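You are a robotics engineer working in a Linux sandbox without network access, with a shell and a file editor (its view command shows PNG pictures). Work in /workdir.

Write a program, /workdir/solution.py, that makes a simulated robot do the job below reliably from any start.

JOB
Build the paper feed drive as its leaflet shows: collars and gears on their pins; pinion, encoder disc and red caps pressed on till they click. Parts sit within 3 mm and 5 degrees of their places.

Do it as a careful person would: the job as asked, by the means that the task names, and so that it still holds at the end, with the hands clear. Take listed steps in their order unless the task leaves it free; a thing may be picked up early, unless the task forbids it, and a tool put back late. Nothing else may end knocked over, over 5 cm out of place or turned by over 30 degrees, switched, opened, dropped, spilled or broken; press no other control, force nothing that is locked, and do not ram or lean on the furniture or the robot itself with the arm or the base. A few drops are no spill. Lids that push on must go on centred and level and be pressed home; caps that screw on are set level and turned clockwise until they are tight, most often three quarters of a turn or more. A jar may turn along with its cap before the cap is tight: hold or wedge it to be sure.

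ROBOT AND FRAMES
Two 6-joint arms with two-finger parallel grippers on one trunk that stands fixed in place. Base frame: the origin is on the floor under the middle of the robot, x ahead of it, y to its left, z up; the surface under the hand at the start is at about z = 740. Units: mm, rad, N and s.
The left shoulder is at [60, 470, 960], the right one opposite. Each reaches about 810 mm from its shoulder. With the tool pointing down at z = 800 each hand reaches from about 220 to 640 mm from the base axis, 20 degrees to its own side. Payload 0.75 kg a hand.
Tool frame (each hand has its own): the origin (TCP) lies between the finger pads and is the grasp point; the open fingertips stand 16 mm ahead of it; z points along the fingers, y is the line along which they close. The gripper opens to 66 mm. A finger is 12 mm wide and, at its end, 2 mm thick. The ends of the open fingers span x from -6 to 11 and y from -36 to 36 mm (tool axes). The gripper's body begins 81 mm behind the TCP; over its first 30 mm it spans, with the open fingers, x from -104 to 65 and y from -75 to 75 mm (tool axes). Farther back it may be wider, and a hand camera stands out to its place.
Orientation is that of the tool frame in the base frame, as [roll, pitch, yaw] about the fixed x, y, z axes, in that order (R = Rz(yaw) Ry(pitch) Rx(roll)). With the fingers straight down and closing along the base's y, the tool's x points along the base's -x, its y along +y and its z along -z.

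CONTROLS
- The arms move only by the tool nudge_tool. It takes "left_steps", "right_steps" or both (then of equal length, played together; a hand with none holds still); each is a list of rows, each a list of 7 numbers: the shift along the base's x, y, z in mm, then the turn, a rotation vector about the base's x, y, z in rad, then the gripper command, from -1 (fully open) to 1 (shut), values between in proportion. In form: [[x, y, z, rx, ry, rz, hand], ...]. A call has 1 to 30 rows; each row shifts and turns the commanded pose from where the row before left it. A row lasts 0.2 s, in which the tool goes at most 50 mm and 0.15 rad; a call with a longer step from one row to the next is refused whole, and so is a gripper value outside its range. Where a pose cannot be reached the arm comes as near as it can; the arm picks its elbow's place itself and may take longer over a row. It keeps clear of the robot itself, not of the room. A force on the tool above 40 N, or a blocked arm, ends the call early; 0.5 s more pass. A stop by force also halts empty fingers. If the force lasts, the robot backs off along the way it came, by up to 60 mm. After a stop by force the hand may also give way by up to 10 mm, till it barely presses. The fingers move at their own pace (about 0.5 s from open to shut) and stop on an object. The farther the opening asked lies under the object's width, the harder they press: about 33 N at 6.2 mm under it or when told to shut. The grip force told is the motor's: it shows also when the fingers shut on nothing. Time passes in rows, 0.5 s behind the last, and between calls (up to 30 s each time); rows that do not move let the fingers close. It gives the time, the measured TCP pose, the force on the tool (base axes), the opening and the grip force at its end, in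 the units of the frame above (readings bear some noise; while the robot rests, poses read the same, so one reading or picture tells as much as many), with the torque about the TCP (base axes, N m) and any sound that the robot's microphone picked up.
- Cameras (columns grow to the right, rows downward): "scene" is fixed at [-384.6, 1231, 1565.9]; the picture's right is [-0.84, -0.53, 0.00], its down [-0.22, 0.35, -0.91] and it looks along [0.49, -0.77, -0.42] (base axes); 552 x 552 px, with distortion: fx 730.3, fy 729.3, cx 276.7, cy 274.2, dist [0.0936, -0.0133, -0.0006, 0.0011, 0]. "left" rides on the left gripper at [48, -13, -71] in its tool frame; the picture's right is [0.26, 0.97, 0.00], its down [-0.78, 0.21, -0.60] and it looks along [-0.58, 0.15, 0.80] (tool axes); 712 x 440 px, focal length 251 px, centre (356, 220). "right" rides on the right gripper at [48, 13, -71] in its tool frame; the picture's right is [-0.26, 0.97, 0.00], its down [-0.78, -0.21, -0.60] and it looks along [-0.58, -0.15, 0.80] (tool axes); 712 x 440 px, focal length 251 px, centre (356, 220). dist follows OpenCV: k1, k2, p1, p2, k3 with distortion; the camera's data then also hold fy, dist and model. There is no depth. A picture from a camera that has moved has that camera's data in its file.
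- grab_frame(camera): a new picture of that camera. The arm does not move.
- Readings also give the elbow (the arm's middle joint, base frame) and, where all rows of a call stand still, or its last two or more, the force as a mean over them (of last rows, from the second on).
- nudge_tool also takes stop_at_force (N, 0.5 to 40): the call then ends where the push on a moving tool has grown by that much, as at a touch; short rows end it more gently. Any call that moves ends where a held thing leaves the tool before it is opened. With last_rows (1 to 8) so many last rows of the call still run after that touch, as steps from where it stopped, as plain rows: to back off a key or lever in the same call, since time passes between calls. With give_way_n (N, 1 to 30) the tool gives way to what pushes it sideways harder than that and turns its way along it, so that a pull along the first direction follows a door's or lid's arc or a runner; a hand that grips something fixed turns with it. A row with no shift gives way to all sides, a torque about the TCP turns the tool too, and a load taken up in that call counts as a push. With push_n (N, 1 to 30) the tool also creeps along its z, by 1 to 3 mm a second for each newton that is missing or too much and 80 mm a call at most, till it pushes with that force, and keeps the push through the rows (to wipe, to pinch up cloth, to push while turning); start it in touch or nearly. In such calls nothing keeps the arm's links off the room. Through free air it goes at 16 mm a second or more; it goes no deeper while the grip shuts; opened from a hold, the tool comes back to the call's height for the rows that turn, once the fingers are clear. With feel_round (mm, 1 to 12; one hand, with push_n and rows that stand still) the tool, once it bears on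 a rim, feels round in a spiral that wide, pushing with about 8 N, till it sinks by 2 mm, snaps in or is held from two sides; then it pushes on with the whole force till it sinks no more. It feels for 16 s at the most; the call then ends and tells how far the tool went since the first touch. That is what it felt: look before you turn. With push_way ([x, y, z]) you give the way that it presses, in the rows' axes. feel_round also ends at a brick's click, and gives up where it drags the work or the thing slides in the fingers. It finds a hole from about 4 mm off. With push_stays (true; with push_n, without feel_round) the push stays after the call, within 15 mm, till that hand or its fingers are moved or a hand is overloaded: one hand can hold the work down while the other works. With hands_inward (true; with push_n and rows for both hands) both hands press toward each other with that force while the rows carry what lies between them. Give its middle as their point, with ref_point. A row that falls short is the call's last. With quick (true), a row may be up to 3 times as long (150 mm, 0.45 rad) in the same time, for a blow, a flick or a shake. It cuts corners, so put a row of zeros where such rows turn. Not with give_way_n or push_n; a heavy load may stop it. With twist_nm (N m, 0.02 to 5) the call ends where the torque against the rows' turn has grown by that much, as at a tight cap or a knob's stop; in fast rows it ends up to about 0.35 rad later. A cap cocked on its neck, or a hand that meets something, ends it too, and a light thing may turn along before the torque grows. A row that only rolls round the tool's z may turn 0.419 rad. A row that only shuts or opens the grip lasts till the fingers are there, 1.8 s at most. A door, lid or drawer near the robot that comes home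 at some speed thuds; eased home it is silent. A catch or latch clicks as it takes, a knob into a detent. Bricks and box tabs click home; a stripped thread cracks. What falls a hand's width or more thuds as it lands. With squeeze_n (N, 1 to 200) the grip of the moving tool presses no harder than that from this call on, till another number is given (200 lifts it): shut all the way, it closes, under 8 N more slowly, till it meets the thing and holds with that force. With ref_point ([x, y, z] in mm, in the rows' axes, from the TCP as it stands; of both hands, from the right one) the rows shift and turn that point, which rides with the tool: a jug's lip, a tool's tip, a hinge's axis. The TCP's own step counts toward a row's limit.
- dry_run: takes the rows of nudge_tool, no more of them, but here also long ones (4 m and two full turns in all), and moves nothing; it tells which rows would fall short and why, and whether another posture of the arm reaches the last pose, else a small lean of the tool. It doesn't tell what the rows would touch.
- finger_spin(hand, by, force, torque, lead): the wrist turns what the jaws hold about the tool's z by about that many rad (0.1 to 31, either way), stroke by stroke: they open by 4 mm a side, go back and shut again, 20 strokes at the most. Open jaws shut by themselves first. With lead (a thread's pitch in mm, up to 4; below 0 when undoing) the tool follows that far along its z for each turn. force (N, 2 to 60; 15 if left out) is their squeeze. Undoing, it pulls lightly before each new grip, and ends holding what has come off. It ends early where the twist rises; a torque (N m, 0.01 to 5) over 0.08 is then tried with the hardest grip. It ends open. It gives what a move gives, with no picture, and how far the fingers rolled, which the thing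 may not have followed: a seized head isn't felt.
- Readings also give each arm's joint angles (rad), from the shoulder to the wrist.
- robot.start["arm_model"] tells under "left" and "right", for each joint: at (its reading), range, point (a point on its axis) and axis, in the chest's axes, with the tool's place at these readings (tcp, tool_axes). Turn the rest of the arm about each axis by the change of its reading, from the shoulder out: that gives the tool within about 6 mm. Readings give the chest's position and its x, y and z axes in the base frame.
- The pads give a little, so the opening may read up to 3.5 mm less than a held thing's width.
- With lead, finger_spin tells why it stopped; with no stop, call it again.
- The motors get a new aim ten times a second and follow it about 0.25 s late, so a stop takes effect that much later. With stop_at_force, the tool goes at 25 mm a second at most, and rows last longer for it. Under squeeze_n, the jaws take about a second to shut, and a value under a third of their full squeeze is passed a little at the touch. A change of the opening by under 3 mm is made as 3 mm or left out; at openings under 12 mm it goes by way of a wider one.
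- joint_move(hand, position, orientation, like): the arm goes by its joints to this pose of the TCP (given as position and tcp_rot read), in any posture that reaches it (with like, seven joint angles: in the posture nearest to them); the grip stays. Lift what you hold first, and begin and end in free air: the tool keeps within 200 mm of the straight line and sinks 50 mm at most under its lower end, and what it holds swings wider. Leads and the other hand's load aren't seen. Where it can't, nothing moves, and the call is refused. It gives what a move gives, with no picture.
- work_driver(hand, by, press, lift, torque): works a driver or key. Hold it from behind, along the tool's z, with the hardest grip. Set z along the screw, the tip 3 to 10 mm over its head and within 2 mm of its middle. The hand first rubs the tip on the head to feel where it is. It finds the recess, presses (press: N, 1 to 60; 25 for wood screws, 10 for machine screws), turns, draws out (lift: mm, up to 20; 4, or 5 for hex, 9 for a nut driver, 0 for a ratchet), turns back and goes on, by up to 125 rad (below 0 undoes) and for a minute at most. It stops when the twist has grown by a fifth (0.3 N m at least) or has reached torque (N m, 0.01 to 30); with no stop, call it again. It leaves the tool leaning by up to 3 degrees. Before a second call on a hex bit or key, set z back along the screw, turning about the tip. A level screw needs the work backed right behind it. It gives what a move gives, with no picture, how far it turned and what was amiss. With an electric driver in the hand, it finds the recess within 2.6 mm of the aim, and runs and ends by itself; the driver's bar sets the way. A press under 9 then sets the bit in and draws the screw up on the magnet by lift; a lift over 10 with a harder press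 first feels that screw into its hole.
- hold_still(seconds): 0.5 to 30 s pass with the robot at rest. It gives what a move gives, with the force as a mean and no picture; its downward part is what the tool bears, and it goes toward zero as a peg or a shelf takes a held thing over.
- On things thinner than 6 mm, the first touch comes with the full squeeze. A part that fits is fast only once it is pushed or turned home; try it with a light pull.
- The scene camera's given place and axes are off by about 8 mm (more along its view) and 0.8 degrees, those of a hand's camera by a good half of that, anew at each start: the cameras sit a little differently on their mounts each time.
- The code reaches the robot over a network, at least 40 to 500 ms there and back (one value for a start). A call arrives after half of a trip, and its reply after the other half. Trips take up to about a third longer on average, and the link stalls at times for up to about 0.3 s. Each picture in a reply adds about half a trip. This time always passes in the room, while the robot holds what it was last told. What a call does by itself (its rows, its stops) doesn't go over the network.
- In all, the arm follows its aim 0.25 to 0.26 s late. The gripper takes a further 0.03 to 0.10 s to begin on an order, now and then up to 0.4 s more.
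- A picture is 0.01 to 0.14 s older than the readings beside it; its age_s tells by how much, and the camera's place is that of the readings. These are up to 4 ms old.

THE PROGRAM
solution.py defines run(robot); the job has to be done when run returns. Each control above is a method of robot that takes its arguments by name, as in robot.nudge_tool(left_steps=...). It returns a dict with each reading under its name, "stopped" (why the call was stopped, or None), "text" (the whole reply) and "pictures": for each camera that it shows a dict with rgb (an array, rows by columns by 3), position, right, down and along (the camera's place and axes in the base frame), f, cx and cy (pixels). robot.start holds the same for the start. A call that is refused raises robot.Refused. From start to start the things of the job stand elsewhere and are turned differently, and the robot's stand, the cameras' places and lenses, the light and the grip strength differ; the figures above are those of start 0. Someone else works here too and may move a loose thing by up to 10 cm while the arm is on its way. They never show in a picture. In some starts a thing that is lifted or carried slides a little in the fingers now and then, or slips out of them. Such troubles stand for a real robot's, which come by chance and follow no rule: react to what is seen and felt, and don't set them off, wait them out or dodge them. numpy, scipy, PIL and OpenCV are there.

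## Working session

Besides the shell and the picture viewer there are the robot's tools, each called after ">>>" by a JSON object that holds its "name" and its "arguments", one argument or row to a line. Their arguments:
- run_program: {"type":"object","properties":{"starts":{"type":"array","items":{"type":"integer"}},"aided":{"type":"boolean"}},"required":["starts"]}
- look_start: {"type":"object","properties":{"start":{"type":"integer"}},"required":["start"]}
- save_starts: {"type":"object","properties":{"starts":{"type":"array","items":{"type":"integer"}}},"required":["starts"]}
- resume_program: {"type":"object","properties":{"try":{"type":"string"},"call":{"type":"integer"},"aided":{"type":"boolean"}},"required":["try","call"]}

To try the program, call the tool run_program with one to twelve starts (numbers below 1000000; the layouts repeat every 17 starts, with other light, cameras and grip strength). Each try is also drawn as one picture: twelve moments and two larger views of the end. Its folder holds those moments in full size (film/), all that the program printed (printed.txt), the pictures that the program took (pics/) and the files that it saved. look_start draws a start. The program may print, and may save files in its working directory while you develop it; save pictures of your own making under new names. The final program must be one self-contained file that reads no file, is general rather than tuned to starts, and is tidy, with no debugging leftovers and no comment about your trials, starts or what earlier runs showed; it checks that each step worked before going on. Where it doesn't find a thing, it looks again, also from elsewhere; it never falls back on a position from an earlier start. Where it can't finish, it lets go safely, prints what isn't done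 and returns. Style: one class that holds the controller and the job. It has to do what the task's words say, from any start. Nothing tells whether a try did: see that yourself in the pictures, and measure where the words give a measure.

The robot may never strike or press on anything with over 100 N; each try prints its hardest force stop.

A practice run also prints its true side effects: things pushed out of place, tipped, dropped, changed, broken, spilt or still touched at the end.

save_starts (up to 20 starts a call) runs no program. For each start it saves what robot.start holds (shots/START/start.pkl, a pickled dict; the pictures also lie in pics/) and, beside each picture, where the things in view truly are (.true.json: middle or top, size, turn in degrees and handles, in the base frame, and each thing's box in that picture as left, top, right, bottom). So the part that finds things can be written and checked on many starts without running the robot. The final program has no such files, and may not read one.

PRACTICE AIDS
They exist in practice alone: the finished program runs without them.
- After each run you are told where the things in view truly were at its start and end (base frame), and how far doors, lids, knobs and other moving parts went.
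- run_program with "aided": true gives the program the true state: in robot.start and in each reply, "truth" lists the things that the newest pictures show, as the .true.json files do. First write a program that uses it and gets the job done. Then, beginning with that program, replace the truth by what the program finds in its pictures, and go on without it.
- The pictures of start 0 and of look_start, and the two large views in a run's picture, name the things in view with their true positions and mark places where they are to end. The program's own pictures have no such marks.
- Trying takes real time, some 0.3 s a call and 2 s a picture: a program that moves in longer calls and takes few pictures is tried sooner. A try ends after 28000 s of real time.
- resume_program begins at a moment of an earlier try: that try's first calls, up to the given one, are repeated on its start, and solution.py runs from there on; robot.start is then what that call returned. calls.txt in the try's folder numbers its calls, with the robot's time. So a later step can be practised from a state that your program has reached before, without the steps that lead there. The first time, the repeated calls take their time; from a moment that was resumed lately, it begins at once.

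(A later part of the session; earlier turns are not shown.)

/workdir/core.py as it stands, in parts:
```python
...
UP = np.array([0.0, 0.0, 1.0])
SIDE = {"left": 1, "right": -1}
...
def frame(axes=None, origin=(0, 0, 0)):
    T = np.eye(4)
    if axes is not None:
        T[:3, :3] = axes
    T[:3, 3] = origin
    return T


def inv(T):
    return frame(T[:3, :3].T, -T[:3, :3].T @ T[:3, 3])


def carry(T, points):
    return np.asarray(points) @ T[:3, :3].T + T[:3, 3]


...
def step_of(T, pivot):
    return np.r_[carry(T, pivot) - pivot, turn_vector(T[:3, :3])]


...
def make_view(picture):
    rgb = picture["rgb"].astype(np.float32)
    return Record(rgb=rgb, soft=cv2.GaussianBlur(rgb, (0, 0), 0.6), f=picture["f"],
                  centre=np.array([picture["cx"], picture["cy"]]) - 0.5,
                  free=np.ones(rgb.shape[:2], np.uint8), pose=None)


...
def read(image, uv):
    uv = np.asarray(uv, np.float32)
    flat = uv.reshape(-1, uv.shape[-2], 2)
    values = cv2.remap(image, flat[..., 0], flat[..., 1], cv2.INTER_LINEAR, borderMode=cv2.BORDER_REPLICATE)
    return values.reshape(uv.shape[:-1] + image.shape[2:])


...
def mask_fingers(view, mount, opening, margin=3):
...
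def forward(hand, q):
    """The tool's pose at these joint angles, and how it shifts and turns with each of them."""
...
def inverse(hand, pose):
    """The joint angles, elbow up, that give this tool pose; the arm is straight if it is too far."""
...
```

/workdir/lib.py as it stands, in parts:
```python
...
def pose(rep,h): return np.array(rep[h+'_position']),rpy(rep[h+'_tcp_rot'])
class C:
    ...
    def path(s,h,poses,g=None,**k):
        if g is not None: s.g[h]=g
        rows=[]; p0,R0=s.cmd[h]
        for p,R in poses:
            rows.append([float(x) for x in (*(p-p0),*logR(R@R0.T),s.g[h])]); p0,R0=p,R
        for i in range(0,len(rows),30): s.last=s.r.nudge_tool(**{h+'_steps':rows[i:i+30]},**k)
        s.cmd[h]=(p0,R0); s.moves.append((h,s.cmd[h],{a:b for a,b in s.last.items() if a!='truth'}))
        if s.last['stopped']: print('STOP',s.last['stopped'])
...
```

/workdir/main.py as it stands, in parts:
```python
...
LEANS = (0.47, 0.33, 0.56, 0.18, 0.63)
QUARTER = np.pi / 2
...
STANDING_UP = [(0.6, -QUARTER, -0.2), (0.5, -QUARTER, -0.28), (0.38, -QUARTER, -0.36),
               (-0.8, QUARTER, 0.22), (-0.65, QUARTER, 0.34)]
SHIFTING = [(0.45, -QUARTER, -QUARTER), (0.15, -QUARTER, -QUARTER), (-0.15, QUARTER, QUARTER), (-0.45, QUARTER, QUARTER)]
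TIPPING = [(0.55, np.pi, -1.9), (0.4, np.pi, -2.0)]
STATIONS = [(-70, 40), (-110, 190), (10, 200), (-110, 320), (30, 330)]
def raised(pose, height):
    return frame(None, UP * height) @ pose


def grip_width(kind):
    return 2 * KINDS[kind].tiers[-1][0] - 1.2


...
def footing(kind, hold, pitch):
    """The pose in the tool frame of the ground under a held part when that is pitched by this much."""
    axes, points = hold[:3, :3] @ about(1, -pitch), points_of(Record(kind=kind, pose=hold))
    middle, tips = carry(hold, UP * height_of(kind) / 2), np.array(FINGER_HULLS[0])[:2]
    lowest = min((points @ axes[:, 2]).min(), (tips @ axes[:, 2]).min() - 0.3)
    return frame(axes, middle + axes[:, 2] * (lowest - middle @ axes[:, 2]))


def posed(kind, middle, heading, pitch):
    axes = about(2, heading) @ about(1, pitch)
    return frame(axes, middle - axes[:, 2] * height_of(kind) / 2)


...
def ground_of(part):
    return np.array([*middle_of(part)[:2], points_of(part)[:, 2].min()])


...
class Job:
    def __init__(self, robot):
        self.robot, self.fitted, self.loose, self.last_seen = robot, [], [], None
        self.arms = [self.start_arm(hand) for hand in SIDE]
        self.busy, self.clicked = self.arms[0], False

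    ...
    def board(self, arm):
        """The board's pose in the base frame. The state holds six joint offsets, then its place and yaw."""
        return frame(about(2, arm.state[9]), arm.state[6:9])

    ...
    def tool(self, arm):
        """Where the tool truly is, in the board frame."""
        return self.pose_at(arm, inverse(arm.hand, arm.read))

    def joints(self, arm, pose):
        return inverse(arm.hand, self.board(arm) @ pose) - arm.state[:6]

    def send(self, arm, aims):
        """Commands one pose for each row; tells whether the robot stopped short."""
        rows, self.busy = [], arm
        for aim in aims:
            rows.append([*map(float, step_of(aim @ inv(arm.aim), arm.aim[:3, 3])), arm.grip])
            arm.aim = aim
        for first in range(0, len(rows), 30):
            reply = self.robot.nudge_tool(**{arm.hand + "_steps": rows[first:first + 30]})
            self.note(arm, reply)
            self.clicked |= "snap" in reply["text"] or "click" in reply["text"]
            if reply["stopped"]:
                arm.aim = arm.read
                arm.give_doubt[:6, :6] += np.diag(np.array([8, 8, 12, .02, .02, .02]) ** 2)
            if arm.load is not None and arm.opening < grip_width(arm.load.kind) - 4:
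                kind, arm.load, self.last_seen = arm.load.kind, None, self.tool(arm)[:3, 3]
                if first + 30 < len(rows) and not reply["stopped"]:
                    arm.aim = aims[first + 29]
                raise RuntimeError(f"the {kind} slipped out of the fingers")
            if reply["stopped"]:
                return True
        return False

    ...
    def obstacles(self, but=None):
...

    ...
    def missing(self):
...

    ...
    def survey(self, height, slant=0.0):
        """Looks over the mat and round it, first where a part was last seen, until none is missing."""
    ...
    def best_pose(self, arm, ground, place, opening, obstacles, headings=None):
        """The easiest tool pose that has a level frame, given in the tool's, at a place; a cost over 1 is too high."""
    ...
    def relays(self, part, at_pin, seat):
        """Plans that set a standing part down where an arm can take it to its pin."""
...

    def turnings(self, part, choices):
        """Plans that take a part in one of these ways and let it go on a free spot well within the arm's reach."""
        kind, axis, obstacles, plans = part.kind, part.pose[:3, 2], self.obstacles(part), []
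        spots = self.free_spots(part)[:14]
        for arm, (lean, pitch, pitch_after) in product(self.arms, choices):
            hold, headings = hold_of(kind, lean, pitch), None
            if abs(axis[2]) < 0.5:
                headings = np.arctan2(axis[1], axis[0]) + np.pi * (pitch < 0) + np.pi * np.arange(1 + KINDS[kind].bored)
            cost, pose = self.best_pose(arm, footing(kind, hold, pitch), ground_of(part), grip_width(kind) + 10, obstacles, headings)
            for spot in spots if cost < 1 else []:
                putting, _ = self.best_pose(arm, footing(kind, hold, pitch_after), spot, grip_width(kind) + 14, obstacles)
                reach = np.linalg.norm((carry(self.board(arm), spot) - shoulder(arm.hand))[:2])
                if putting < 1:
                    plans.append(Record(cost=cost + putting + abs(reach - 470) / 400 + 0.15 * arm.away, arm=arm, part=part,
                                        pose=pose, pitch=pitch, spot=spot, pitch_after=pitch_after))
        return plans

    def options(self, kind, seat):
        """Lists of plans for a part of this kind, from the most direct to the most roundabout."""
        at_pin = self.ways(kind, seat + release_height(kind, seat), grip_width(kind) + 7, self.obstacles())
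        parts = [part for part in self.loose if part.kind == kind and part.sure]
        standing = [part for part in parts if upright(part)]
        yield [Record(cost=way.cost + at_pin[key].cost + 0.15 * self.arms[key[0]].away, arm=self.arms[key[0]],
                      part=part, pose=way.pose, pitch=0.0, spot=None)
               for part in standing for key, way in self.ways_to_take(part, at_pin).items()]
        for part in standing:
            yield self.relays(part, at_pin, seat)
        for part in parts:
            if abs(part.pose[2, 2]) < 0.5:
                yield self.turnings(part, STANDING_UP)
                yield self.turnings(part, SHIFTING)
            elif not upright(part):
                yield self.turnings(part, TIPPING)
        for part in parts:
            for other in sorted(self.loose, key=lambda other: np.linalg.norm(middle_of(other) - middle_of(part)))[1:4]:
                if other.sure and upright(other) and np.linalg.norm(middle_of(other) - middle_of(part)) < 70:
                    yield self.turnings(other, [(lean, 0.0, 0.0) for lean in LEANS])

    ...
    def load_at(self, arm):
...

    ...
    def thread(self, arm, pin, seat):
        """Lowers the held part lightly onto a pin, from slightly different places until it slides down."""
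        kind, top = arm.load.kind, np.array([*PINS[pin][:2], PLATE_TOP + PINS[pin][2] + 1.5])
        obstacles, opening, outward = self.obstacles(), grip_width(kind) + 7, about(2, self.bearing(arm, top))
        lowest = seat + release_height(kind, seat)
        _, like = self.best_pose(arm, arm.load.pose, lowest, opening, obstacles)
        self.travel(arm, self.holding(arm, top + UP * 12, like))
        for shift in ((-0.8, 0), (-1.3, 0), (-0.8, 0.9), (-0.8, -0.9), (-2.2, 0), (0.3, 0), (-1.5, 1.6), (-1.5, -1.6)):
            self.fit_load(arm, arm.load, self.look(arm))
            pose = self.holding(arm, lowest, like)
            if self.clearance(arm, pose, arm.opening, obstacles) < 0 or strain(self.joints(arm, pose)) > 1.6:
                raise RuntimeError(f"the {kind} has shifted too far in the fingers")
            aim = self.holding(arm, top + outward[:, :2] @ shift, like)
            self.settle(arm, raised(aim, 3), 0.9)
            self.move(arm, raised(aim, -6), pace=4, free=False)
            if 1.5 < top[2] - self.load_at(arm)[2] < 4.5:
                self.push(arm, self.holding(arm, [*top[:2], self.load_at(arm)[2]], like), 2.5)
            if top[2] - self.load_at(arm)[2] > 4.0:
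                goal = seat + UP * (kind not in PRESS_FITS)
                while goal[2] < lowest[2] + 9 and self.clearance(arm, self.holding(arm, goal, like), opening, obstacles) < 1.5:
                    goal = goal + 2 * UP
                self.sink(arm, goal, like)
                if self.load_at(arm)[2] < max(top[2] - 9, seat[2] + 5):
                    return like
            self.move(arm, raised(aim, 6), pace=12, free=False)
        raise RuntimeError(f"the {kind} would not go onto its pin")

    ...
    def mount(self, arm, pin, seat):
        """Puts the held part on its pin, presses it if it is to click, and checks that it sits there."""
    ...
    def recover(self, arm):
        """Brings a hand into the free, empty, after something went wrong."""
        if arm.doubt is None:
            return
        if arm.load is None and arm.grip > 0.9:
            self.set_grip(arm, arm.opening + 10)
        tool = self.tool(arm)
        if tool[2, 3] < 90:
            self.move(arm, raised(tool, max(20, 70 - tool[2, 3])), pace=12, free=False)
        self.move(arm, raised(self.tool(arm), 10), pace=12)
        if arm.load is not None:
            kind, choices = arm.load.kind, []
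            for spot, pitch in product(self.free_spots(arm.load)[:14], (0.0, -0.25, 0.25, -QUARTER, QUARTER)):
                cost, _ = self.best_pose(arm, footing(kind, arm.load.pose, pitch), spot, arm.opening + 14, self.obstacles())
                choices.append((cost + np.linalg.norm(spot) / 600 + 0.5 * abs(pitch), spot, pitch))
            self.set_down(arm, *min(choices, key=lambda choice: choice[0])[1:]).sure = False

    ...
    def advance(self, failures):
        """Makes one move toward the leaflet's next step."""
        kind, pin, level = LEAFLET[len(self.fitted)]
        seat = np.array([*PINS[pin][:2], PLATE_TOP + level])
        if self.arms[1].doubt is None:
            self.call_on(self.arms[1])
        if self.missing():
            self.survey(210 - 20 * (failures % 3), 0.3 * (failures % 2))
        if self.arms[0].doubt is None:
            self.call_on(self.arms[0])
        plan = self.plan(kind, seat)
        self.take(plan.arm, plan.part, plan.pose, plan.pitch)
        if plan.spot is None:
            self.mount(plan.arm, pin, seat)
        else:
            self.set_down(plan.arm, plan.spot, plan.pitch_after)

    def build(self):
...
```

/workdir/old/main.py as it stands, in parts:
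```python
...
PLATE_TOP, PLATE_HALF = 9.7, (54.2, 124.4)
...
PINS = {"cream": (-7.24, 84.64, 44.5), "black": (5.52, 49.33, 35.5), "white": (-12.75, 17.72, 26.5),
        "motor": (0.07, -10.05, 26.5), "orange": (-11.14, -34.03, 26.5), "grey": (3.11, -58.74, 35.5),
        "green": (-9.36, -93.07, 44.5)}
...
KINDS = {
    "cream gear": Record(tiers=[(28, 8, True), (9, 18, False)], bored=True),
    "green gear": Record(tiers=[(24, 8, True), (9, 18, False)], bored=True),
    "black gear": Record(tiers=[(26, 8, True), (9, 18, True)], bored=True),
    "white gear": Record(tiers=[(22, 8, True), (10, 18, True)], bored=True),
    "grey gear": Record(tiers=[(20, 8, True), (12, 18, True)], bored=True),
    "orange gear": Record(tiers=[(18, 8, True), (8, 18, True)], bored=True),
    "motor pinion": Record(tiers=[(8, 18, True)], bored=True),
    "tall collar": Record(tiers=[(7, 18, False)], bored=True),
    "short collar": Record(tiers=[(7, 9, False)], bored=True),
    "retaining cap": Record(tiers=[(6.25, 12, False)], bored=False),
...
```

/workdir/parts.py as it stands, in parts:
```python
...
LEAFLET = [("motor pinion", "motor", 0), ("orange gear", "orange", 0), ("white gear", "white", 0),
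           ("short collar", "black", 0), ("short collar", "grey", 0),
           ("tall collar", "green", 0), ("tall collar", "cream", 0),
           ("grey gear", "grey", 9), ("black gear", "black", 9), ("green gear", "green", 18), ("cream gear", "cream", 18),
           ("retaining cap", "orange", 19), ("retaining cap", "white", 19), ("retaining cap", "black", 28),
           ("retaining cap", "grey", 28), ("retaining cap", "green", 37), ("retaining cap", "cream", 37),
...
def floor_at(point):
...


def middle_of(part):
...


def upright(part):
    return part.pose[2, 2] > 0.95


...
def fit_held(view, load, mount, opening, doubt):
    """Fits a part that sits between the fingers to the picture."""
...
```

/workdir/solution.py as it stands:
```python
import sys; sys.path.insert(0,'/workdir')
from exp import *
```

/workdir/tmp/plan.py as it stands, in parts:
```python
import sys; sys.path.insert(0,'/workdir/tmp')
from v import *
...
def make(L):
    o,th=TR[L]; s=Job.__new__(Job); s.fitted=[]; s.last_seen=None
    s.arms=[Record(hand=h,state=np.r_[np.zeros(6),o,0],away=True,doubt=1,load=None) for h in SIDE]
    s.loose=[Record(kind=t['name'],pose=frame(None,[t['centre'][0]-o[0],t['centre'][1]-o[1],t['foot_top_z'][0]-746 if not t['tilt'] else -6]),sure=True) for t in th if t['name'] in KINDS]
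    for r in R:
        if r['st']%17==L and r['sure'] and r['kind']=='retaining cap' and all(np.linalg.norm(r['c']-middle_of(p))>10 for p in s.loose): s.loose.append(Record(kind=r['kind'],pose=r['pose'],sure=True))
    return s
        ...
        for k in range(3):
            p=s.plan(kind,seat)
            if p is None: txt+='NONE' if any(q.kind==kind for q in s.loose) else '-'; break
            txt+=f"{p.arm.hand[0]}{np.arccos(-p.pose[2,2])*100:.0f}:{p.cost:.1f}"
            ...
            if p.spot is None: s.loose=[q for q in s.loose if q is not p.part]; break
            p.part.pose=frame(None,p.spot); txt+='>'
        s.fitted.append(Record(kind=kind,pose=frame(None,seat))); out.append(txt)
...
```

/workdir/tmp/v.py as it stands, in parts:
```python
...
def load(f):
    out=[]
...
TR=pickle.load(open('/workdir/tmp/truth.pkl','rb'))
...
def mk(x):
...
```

```bash
cd /workdir && python3 - <<'E'
s=open('main.py').read()
def rep(a,b):
    global s
    assert s.count(a)==1,(s.count(a),a)
    s=s.replace(a,b)
def between(a,b,new):
    global s
    i=s.index(a); j=s.index(b,i) if b else len(s); s=s[:i]+new+s[j:]
between('        rows, self.busy = [], arm','            self.note(arm, reply)','''        self.busy = arm
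        for first in range(0, len(aims), 30):
            rows = []
            for aim in aims[first:first + 30]:
                rows.append([*map(float, step_of(aim @ inv(arm.aim), arm.aim[:3, 3])), arm.grip])
                arm.aim = aim
            reply = self.robot.nudge_tool(**{arm.hand + "_steps": rows})
''')
rep('''                if first + 30 < len(rows) and not reply["stopped"]:
                    arm.aim = aims[first + 29]
''','')
rep('''                if self.load_at(arm)[2] < max(top[2] - 9, seat[2] + 5):
''','''                place = self.load_at(arm)
                if place[2] < max(top[2] - 9, seat[2] + 5) and np.linalg.norm((place - top)[:2]) < 3.5:
''')
rep('''        if tool[2, 3] < 90:
            self.move(arm, raised(tool, max(20, 70 - tool[2, 3])), pace=12, free=False)
''','''        if tool[2, 3] < 75:
            self.move(arm, raised(tool, 80 - tool[2, 3]), pace=12, free=False)
''')
rep('''        if self.missing():
            self.survey(210 - 20 * (failures % 3), 0.3 * (failures % 2))
''','''        if kind in self.missing() or self.missing() - self.sought:
            self.survey(210 - 30 * (failures % 3), 0.3 * (failures % 2))
        self.sought = self.missing()
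''')
rep("self.busy, self.clicked = self.arms[0], False","self.busy, self.clicked, self.sought = self.arms[0], False, Counter()")
open('main.py','w').write(s)

s=open('tmp/plan.py').read()
s=s.replace("            p=s.plan(kind,seat)\n            if p is None:","            try: p=s.plan(kind,seat)\n            except RuntimeError: p=None\n            if p is None:").replace("p.part.pose=frame(None,p.spot); txt+='>'","p.part.pose=frame(None,p.spot); txt+='>'")
open('tmp/plan.py','w').write(s)
E
cat > exp.py <<'E'
import sys,os; sys.path.insert(0,'/workdir')
from main import *
import main
import pickle,time,traceback
np.set_printoptions(precision=2,suppress=True,linewidth=170)
USUAL=('position','tcp_rot','force','moment','grip_width','grip_force','joint angles','elbow')
class Spy:
    def __init__(s,robot,job): s.r=robot; s.job=job; s.start=robot.start; s.Refused=robot.Refused; s.calls=0
    def nudge_tool(s,**k):
        s.calls+=1; r=s.r.nudge_tool(**k)
        t=[l for l in r['text'].split('\n') if l and not l.startswith(('chest','truth','time','head pan','stops so')+tuple(h+'_'+u for h in SIDE for u in USUAL))]
        if t: s.job.say('   | EVENT',t)
        return r
    def grab_frame(s,**k):
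        s.calls+=1; return s.r.grab_frame(**k)
class Exp(Job):
    n=0; time=0
    def say(s,*a): print(*a,file=s.f,flush=True)
    def __init__(s,robot):
        s.f=open('out.txt','w'); main.print=lambda *a:(s.say('TROUBLE',*a),print(f't={s.time:.0f}',*a)); super().__init__(Spy(robot,s))
    def picture(s,arm):
        r=s.robot.grab_frame(camera=arm.hand); v=make_view(r['pictures'][arm.hand]); mask_fingers(v,arm.mount,arm.opening); v.truth=r.get('truth'); s.n+=1; v.n=s.n; return v
    def locate(s,arm,v,start=None):
        super().locate(arm,v,start); s.say(f'   look#{v.n}',arm.hand[0],v.fit.count,round(v.fit.support,2),v.step[:3],np.degrees(v.step[3:]))
        d=dict(n=v.n,png=cv2.imencode('.png',v.rgb.astype(np.uint8))[1],f=v.f,centre=v.centre,pose=v.pose,truth=v.truth,hand=arm.hand,board=s.board(arm),mount=arm.mount,opening=arm.opening,q=inverse(arm.hand,arm.read),fitpose=v.fit.pose,
             white=arm.white,load=arm.load and (arm.load.kind,arm.load.pose),fitted=[(p.kind,p.pose) for p in s.fitted],loose=[(p.kind,p.pose,p.sure) for p in s.loose])
        with open('views.pk','ab') as f: pickle.dump(d,f)
        return v
    def learn(s,arm,goal,change,way,rows):
        m=forward(arm.hand,goal)[1]@(goal-inverse(arm.hand,arm.read)); super().learn(arm,goal,change,way,rows); s.say('      miss' if np.linalg.norm(m[:3])<6 else '      BIGMISS',arm.hand[0],rows,m[:3],m[3:]*1000)
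    def note(s,arm,r):
        super().note(arm,r); arm.force=np.array(r[arm.hand+'_force']); s.time=r['time']
    def move(s,arm,pose,pace=38.,free=True):
        super().move(arm,pose,pace,free)
        if not free: s.say('      moved',(s.tool(arm)-pose)[:3,3],'F',arm.force,'load',s.load_at(arm) if arm.load else '')
    def push(s,arm,pose,force):
        r=super().push(arm,pose,force); s.say('      pushed',force,(s.tool(arm)-pose)[:3,3],'F',arm.force,round(arm.opening,1),'load',s.load_at(arm) if arm.load else '',s.clicked); return r
    def scan(s,arm,v):
        old=list(s.loose); super().scan(arm,v)
        for p in old:
            if p.sure and not any(p is q for q in s.loose): s.say('    GONE',p.kind,middle_of(p))
        for p in s.loose:
            if not any(p is q for q in old): s.say('    new',p.kind,middle_of(p),'up' if upright(p) else f'LYING {p.pose[:3,2]}',p.sure,round(p.score,2),round(p.rival,2))
    def advance(s,failures):
        with open('state.pk','ab') as f: pickle.dump((s.robot.calls,s.time,{k:v for k,v in vars(s).items() if k in ('arms','fitted','last_seen','sought','n')},[Record(kind=p.kind,pose=p.pose,sure=p.sure) for p in s.loose]),f)
        s.say('ADVANCE call',s.robot.calls); super().advance(failures)
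    def plan(s,kind,seat):
        p=super().plan(kind,seat)
        s.say(f'PLAN t={s.time:.0f}',kind,seat,p.arm.hand,round(p.cost,2),middle_of(p.part),'lean',round(np.arccos(-p.pose[2,2]),2),s.joints(p.arm,p.pose),p.spot,round(p.pitch,2),getattr(p,'pitch_after','')); return p
    def fit_load(s,arm,L,v,doubt=(1,1,.5,.01,.01)):
        old=L.pose; h=UP*(KINDS[L.kind].grip+4)
        t=fit_held(v,L,arm.mount,arm.opening,doubt); g=fit_held(v,L,arm.mount,arm.opening,(3,1,4,.02,.15)); e=step_of(inv(old)@arm.mount@g.pose,h); d=step_of(inv(old)@arm.mount@t.pose,h)
        f=super().fit_load(arm,L,v,doubt)
        s.say('    SLID' if g.support>t.support+0.08 else '    held',round(arm.opening,1),round(t.support,2),d[:3],np.degrees(d[3:5]),' free',round(g.support,2),e[:3],np.degrees(e[3:5]),'at',carry(L.pose,UP*KINDS[L.kind].grip)); return f
    def inspect(s,arm,part,pin,like):
        r=super().inspect(arm,part,pin,like); s.say('    SEATED',part.kind,r and round(r,1),s.clicked); return r
    def thread(s,arm,pin,seat):
        s.say('  thread',pin); r=super().thread(arm,pin,seat); s.say('  threaded',s.joints(arm,r)); return r
    def press_on_top(s,*a):
        s.say('  TOPPRESS'); super().press_on_top(*a)
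    def restore(s,folder,call):
        with open(f'/workdir/runs/{folder}/state.pk','rb') as f:
            while True:
                c,t,d,loose=pickle.load(f)
                if c==call: break
        vars(s).update(d); s.loose=loose; s.robot.calls=call; s.busy=min(s.arms,key=lambda a:a.away)
def run(robot,Kind=None):
    s=(Kind or Exp)(robot)
    try: s.build()
    except Exception: s.say(traceback.format_exc()); print('CRASH',sys.exc_info()[1])
    s.say('END',s.time,len(s.fitted)); print('END',s.time,len(s.fitted))
E
cat > tmp/lie.py <<'E'
import sys; sys.path.insert(0,'/workdir/tmp')
from plan import *
rng=np.random.default_rng(int(sys.argv[1])); 
for trial in range(int(sys.argv[2])):
    L=int(rng.integers(17)); s=make(L); kind=rng.choice(['motor pinion','tall collar','short collar','retaining cap']); n=[k for k,_,_ in LEAFLET].index(kind)
    for k,pin,level in LEAFLET[:n]:
        s.fitted.append(Record(kind=k,pose=frame(None,[*PINS[pin][:2],PLATE_TOP+level]))); s.loose.remove(next(p for p in s.loose if p.kind==k)) if False else s.loose.pop([p.kind for p in s.loose].index(k))
    s.loose.pop([p.kind for p in s.loose].index(kind)); ob=s.obstacles()
    while True:
        c=np.array([rng.uniform(-155,70),rng.uniform(-300,290),0])
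        if np.linalg.norm(ob[:,:2]-c[:2],axis=1).min()>12: break
    c[2]=floor_at(c)+KINDS[kind].tiers[0][0]; yaw=rng.uniform(0,6.28)
    if trial==0 and sys.argv[1]=='0': pass
    p=Record(kind=kind,pose=posed(kind,c,yaw,QUARTER),sure=True); s.loose.append(p); t0=time.time()
    a=s.turnings(p,STANDING_UP); txt='direct'
    if not a:
        a=s.turnings(p,SHIFTING); txt='shift' if a else 'NONE'
    b=min(a,key=lambda x:x.cost) if a else None
    print(L,TR[L][0][:2],kind,c[:2].round(),round(np.degrees(yaw)%180),txt,b and (b.arm.hand,round(b.cost,2),round(np.arccos(-b.pose[2,2]),2),round(b.pitch,1),b.spot[:2]),f'{time.time()-t0:.1f}s',flush=True)
E
python3 tmp/lie.py 0 30 | sed 's/np.float64//g' & python3 tmp/plan.py 0 4 7 13 > tmp/p.txt; wait; cat tmp/p.txt
```

```text
14 [575.  80.] short collar [ -94. -276.] 6 direct ('right', (0.5), (0.38), -1.6, array([ -73.1, -272. ])) 0.3s
2 [575.  30.] retaining cap [ 55. 181.] 1 NONE None 0.1s
6 [475.  30.] retaining cap [-147.  130.] 63 direct ('left', (0.23), (0.8), 1.6, array([ -1.1, 224. ])) 0.5s
1 [525.  30.] retaining cap [ -60. -283.] 45 direct ('right', (0.25), (0.5), -1.6, array([ -65.1, -256. ])) 0.4s
0 [525. -20.] short collar [-9. 63.] 138 NONE None 0.2s
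7 [425.  80.] retaining cap [ -67. -220.] 80 direct ('right', (0.47), (0.38), -1.6, array([ -33.1, -192. ])) 0.6s
14 [575.  80.] short collar [-85. -13.] 140 direct ('left', (0.94), (0.6), -1.6, array([-89.1, 176. ])) 0.3s
1 [525.  30.] retaining cap [-79. -69.] 140 shift ('right', (0.52), (0.15), 1.6, array([ -65.1, -256. ])) 0.2s
4 [575. -20.] motor pinion [ -15. -250.] 120 direct ('right', (0.22), (0.65), 1.6, array([-113.1, -208. ])) 0.4s
6 [475.  30.] retaining cap [-101.  217.] 21 direct ('left', (0.25), (0.8), 1.6, array([ -1.1, 224. ])) 0.5s
11 [575. -20.] tall collar [-121.  -34.] 107 direct ('right', (0.23), (0.8), 1.6, array([-121.1, -200. ])) 0.7s
11 [575. -20.] motor pinion [-143.  -61.] 71 direct ('right', (0.35), (0.38), -1.6, array([-121.1, -200. ])) 0.3s
16 [425. 130.] motor pinion [  -4. -182.] 159 direct ('right', (0.34), (0.38), -1.6, array([ -17.1, -280. ])) 1.1s
0 [525. -20.] tall collar [-131.   71.] 154 direct ('left', (0.32), (0.38), -1.6, array([-17.1, 232. ])) 0.4s
6 [475.  30.] tall collar [-51. 147.] 179 shift ('left', (1.19), (0.15), 1.6, array([-113.1,  104. ])) 0.1s
7 [425.  80.] short collar [ 22. -55.] 84 direct ('left', (1.04), (0.5), -1.6, array([-113.1,   16. ])) 0.3s
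12 [575.  80.] short collar [  55. -232.] 82 direct ('right', (0.76), (0.8), 1.6, array([-113.1, -264. ])) 0.2s
16 [425. 130.] retaining cap [  63. -291.] 131 direct ('right', (0.66), (0.38), -1.6, array([ -49.1, -248. ])) 0.5s
1 [525.  30.] retaining cap [  60. -212.] 170 NONE None 0.1s
6 [475.  30.] retaining cap [ 30. -17.] 84 NONE None 0.1s
15 [425.  30.] retaining cap [  53. -143.] 14 NONE None 0.1s
11 [575. -20.] tall collar [  54. -276.] 83 direct ('right', (0.23), (0.65), 1.6, array([-121.1, -200. ])) 0.3s
3 [575.  80.] short collar [-149.  124.] 6 direct ('left', (0.3), (0.38), -1.6, array([-105.1,   96. ])) 0.3s
1 [525.  30.] retaining cap [-40. 248.] 24 direct ('left', (0.27), (0.65), 1.6, array([-49.1, 240. ])) 0.5s
8 [525.  30.] retaining cap [-140.  -97.] 155 direct ('left', (0.22), (0.65), 1.6, array([-41.1, 216. ])) 0.7s
14 [575.  80.] retaining cap [ -28. -147.] 87 NONE None 0.1s
3 [575.  80.] retaining cap [-104. -227.] 104 direct ('right', (0.43), (0.38), -1.6, array([ -49.1, -248. ])) 0.3s
13 [425.  30.] short collar [-30. 178.] 22 direct ('left', (0.36), (0.6), -1.6, array([-121.1,   72. ])) 0.6s
7 [425.  80.] tall collar [-62. 183.] 45 direct ('left', (0.36), (0.6), -1.6, array([-113.1,   24. ])) 0.6s
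12 [575.  80.] retaining cap [-21. 200.] 52 direct ('left', (0.32), (0.5), -1.6, array([-81.1, 224. ])) 0.4s
0 [525. -20.] 4s l56:0.8 r47:0.2 r47:0.1 l47:0.5 l47:0.7>r47:0.8 l33:0.6>r47:0.2 l47:0.2 l47:0.2>r47:0.3 r56:0.1 r47:0.0 l47:0.2 l56:0.3 l47:0.2 l47:0.2 r47:0.3 r47:0.2 l47:0.3 l56:0.3
4 [575. -20.] 4s r47:1.1 r47:0.1 r56:0.1 l56:0.8 r56:0.9 l47:0.1>r47:0.2 l47:0.2 l47:0.5>r47:0.6 r47:0.5>l56:0.7 r47:0.2 l47:0.2 r47:0.3 r56:0.4 l47:0.4 l47:0.2>r47:0.3 - - r63:1.0
7 [425.  80.] 4s l33:0.6 r47:0.4 r47:0.1 l47:0.4 l33:0.3 l47:0.3 l33:0.4 l47:0.1 l47:0.1 r47:0.2 l47:0.2 l33:0.2 l47:0.3 r63:0.6 r47:0.7 r33:0.8 l47:0.9 l47:0.4
13 [425.  30.] 4s l18:0.6 l63:0.7 l18:0.3 l47:0.2 l33:0.3 l47:0.2 l47:0.9 l47:0.1 r47:0.3 r47:0.1 l47:0.2 l47:0.2 l33:0.2 l47:0.3 l47:0.4 r47:0.4 NONE l47:0.5
```

```bash
cd /workdir && python3 - <<'E'
s=open('main.py').read()
def rep(a,b):
    global s
    assert s.count(a)==1,(s.count(a),a)
    s=s.replace(a,b)
rep("def turnings(self, part, choices):","def turnings(self, part, choices, higher=0.0):")
rep("cost, pose = self.best_pose(arm, footing(kind, hold, pitch), ground_of(part), grip_width(kind) + 10, obstacles, headings)",
    "cost, pose = self.best_pose(arm, footing(kind, hold, pitch), ground_of(part) + UP * higher,\n                                        grip_width(kind) + 10, obstacles, headings)")
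rep('''            yield self.relays(part, at_pin, seat)
''','''            yield self.relays(part, at_pin, seat)
        for part, higher in product(standing, (2.0, 4.0)):
            yield self.turnings(part, MOVING, higher)
''')
rep("yield self.turnings(other, [(lean, 0.0, 0.0) for lean in LEANS])","yield self.turnings(other, MOVING)")
rep("TIPPING = [","MOVING = [(lean, 0.0, 0.0) for lean in (*LEANS, 0.0, -0.3)]\nTIPPING = [")
open('main.py','w').write(s)
E
cat > mk.py <<'E'
"""mk.py dev|final [extra.py]: concatenates the modules into solution.py"""
import sys,re
HEAD='''"""Builds the paper feed drive: finds plate and parts with the hand cameras and fits them in the leaflet's order."""
from collections import Counter
from functools import lru_cache
from itertools import product
from types import SimpleNamespace as Record

import cv2
import numpy as np
from scipy.ndimage import maximum_filter1d
from scipy.spatial import ConvexHull, cKDTree
from scipy.spatial.transform import Rotation
'''
def body(f): return re.sub(r'^(from \S+ import .*|import (cv2|numpy).*)\n','',open(f).read(),flags=re.M).strip('\n')
s=HEAD+'\n'+'\n\n\n'.join(body(f) for f in ('core.py','parts.py','main.py'))+'\n'
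if sys.argv[1]=='dev':
    e=open('exp.py').read().replace("import sys,os; sys.path.insert(0,'/workdir')\nfrom main import *\nimport main\n","import sys,builtins\n").replace("main.print=lambda *a:(s.say('TROUBLE',*a),print(","globals()['print']=lambda *a:(s.say('TROUBLE',*a),builtins.print(").replace("; print(","; builtins.print(")
    s+='\n\n'+e
    for f in sys.argv[2:]: s+='\n'+open(f).read()
else: s+='\n\ndef run(robot):\n    Job(robot).build()\n'
open('solution.py','w').write(s)
E
python3 mk.py dev && python3 -c "import solution" && python3 tmp/plan.py 13 5 6 9 11
```

```text
13 [425.  30.] 5s l18:0.6 l63:0.7 l18:0.3 l47:0.2 l33:0.3 l47:0.2 l47:0.9 l47:0.1 r47:0.3 r47:0.1 l47:0.2 l47:0.2 l33:0.2 l47:0.3 l47:0.4 r47:0.4 l0:1.1>l47:0.2 l47:0.3
5 [475. -20.] 3s l47:0.6 r47:0.2 r47:0.0 l33:0.8 l56:1.0 l63:0.5 l33:0.4 l56:0.1 r47:0.2 r47:0.1 l47:0.2 l47:0.2 l47:0.2 r47:0.3 r47:0.2 r18:0.3 l18:1.2 l47:0.3
6 [475.  30.] 3s l47:0.6 l47:0.2 r47:0.2 l47:0.3 l33:0.2 l47:0.1 l47:0.5 l47:0.1 r56:0.4 r47:0.0 l47:0.2 l47:0.1 l18:0.3 r56:0.4 r47:0.2 r33:0.6 l47:1.0 l47:0.2
9 [575.  80.] 5s l47:0.6 r47:0.2>l47:0.3 r47:0.0>l47:0.2 l18:1.1 l18:1.5>l56:0.5 l63:0.2 l47:0.1 l47:0.3 r47:0.1>l47:0.2 r56:0.2 l47:0.2 l47:0.1 l47:0.1 l47:0.2 l56:0.2 r56:0.4 r47:0.2>l47:0.3 l47:0.2
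11 [575. -20.] 5s l47:1.0>r47:1.1 r47:0.0 r56:0.1 l56:0.8 l47:0.7>r47:0.8 l56:0.2>r47:0.2 l47:0.2 l47:0.5>r47:0.6 r47:0.5>l56:0.7 r47:0.2 l47:0.2 r47:0.3 r56:0.2 l47:0.4 r47:0.3 r47:0.1 l47:0.4 l47:0.5>r47:0.6
```

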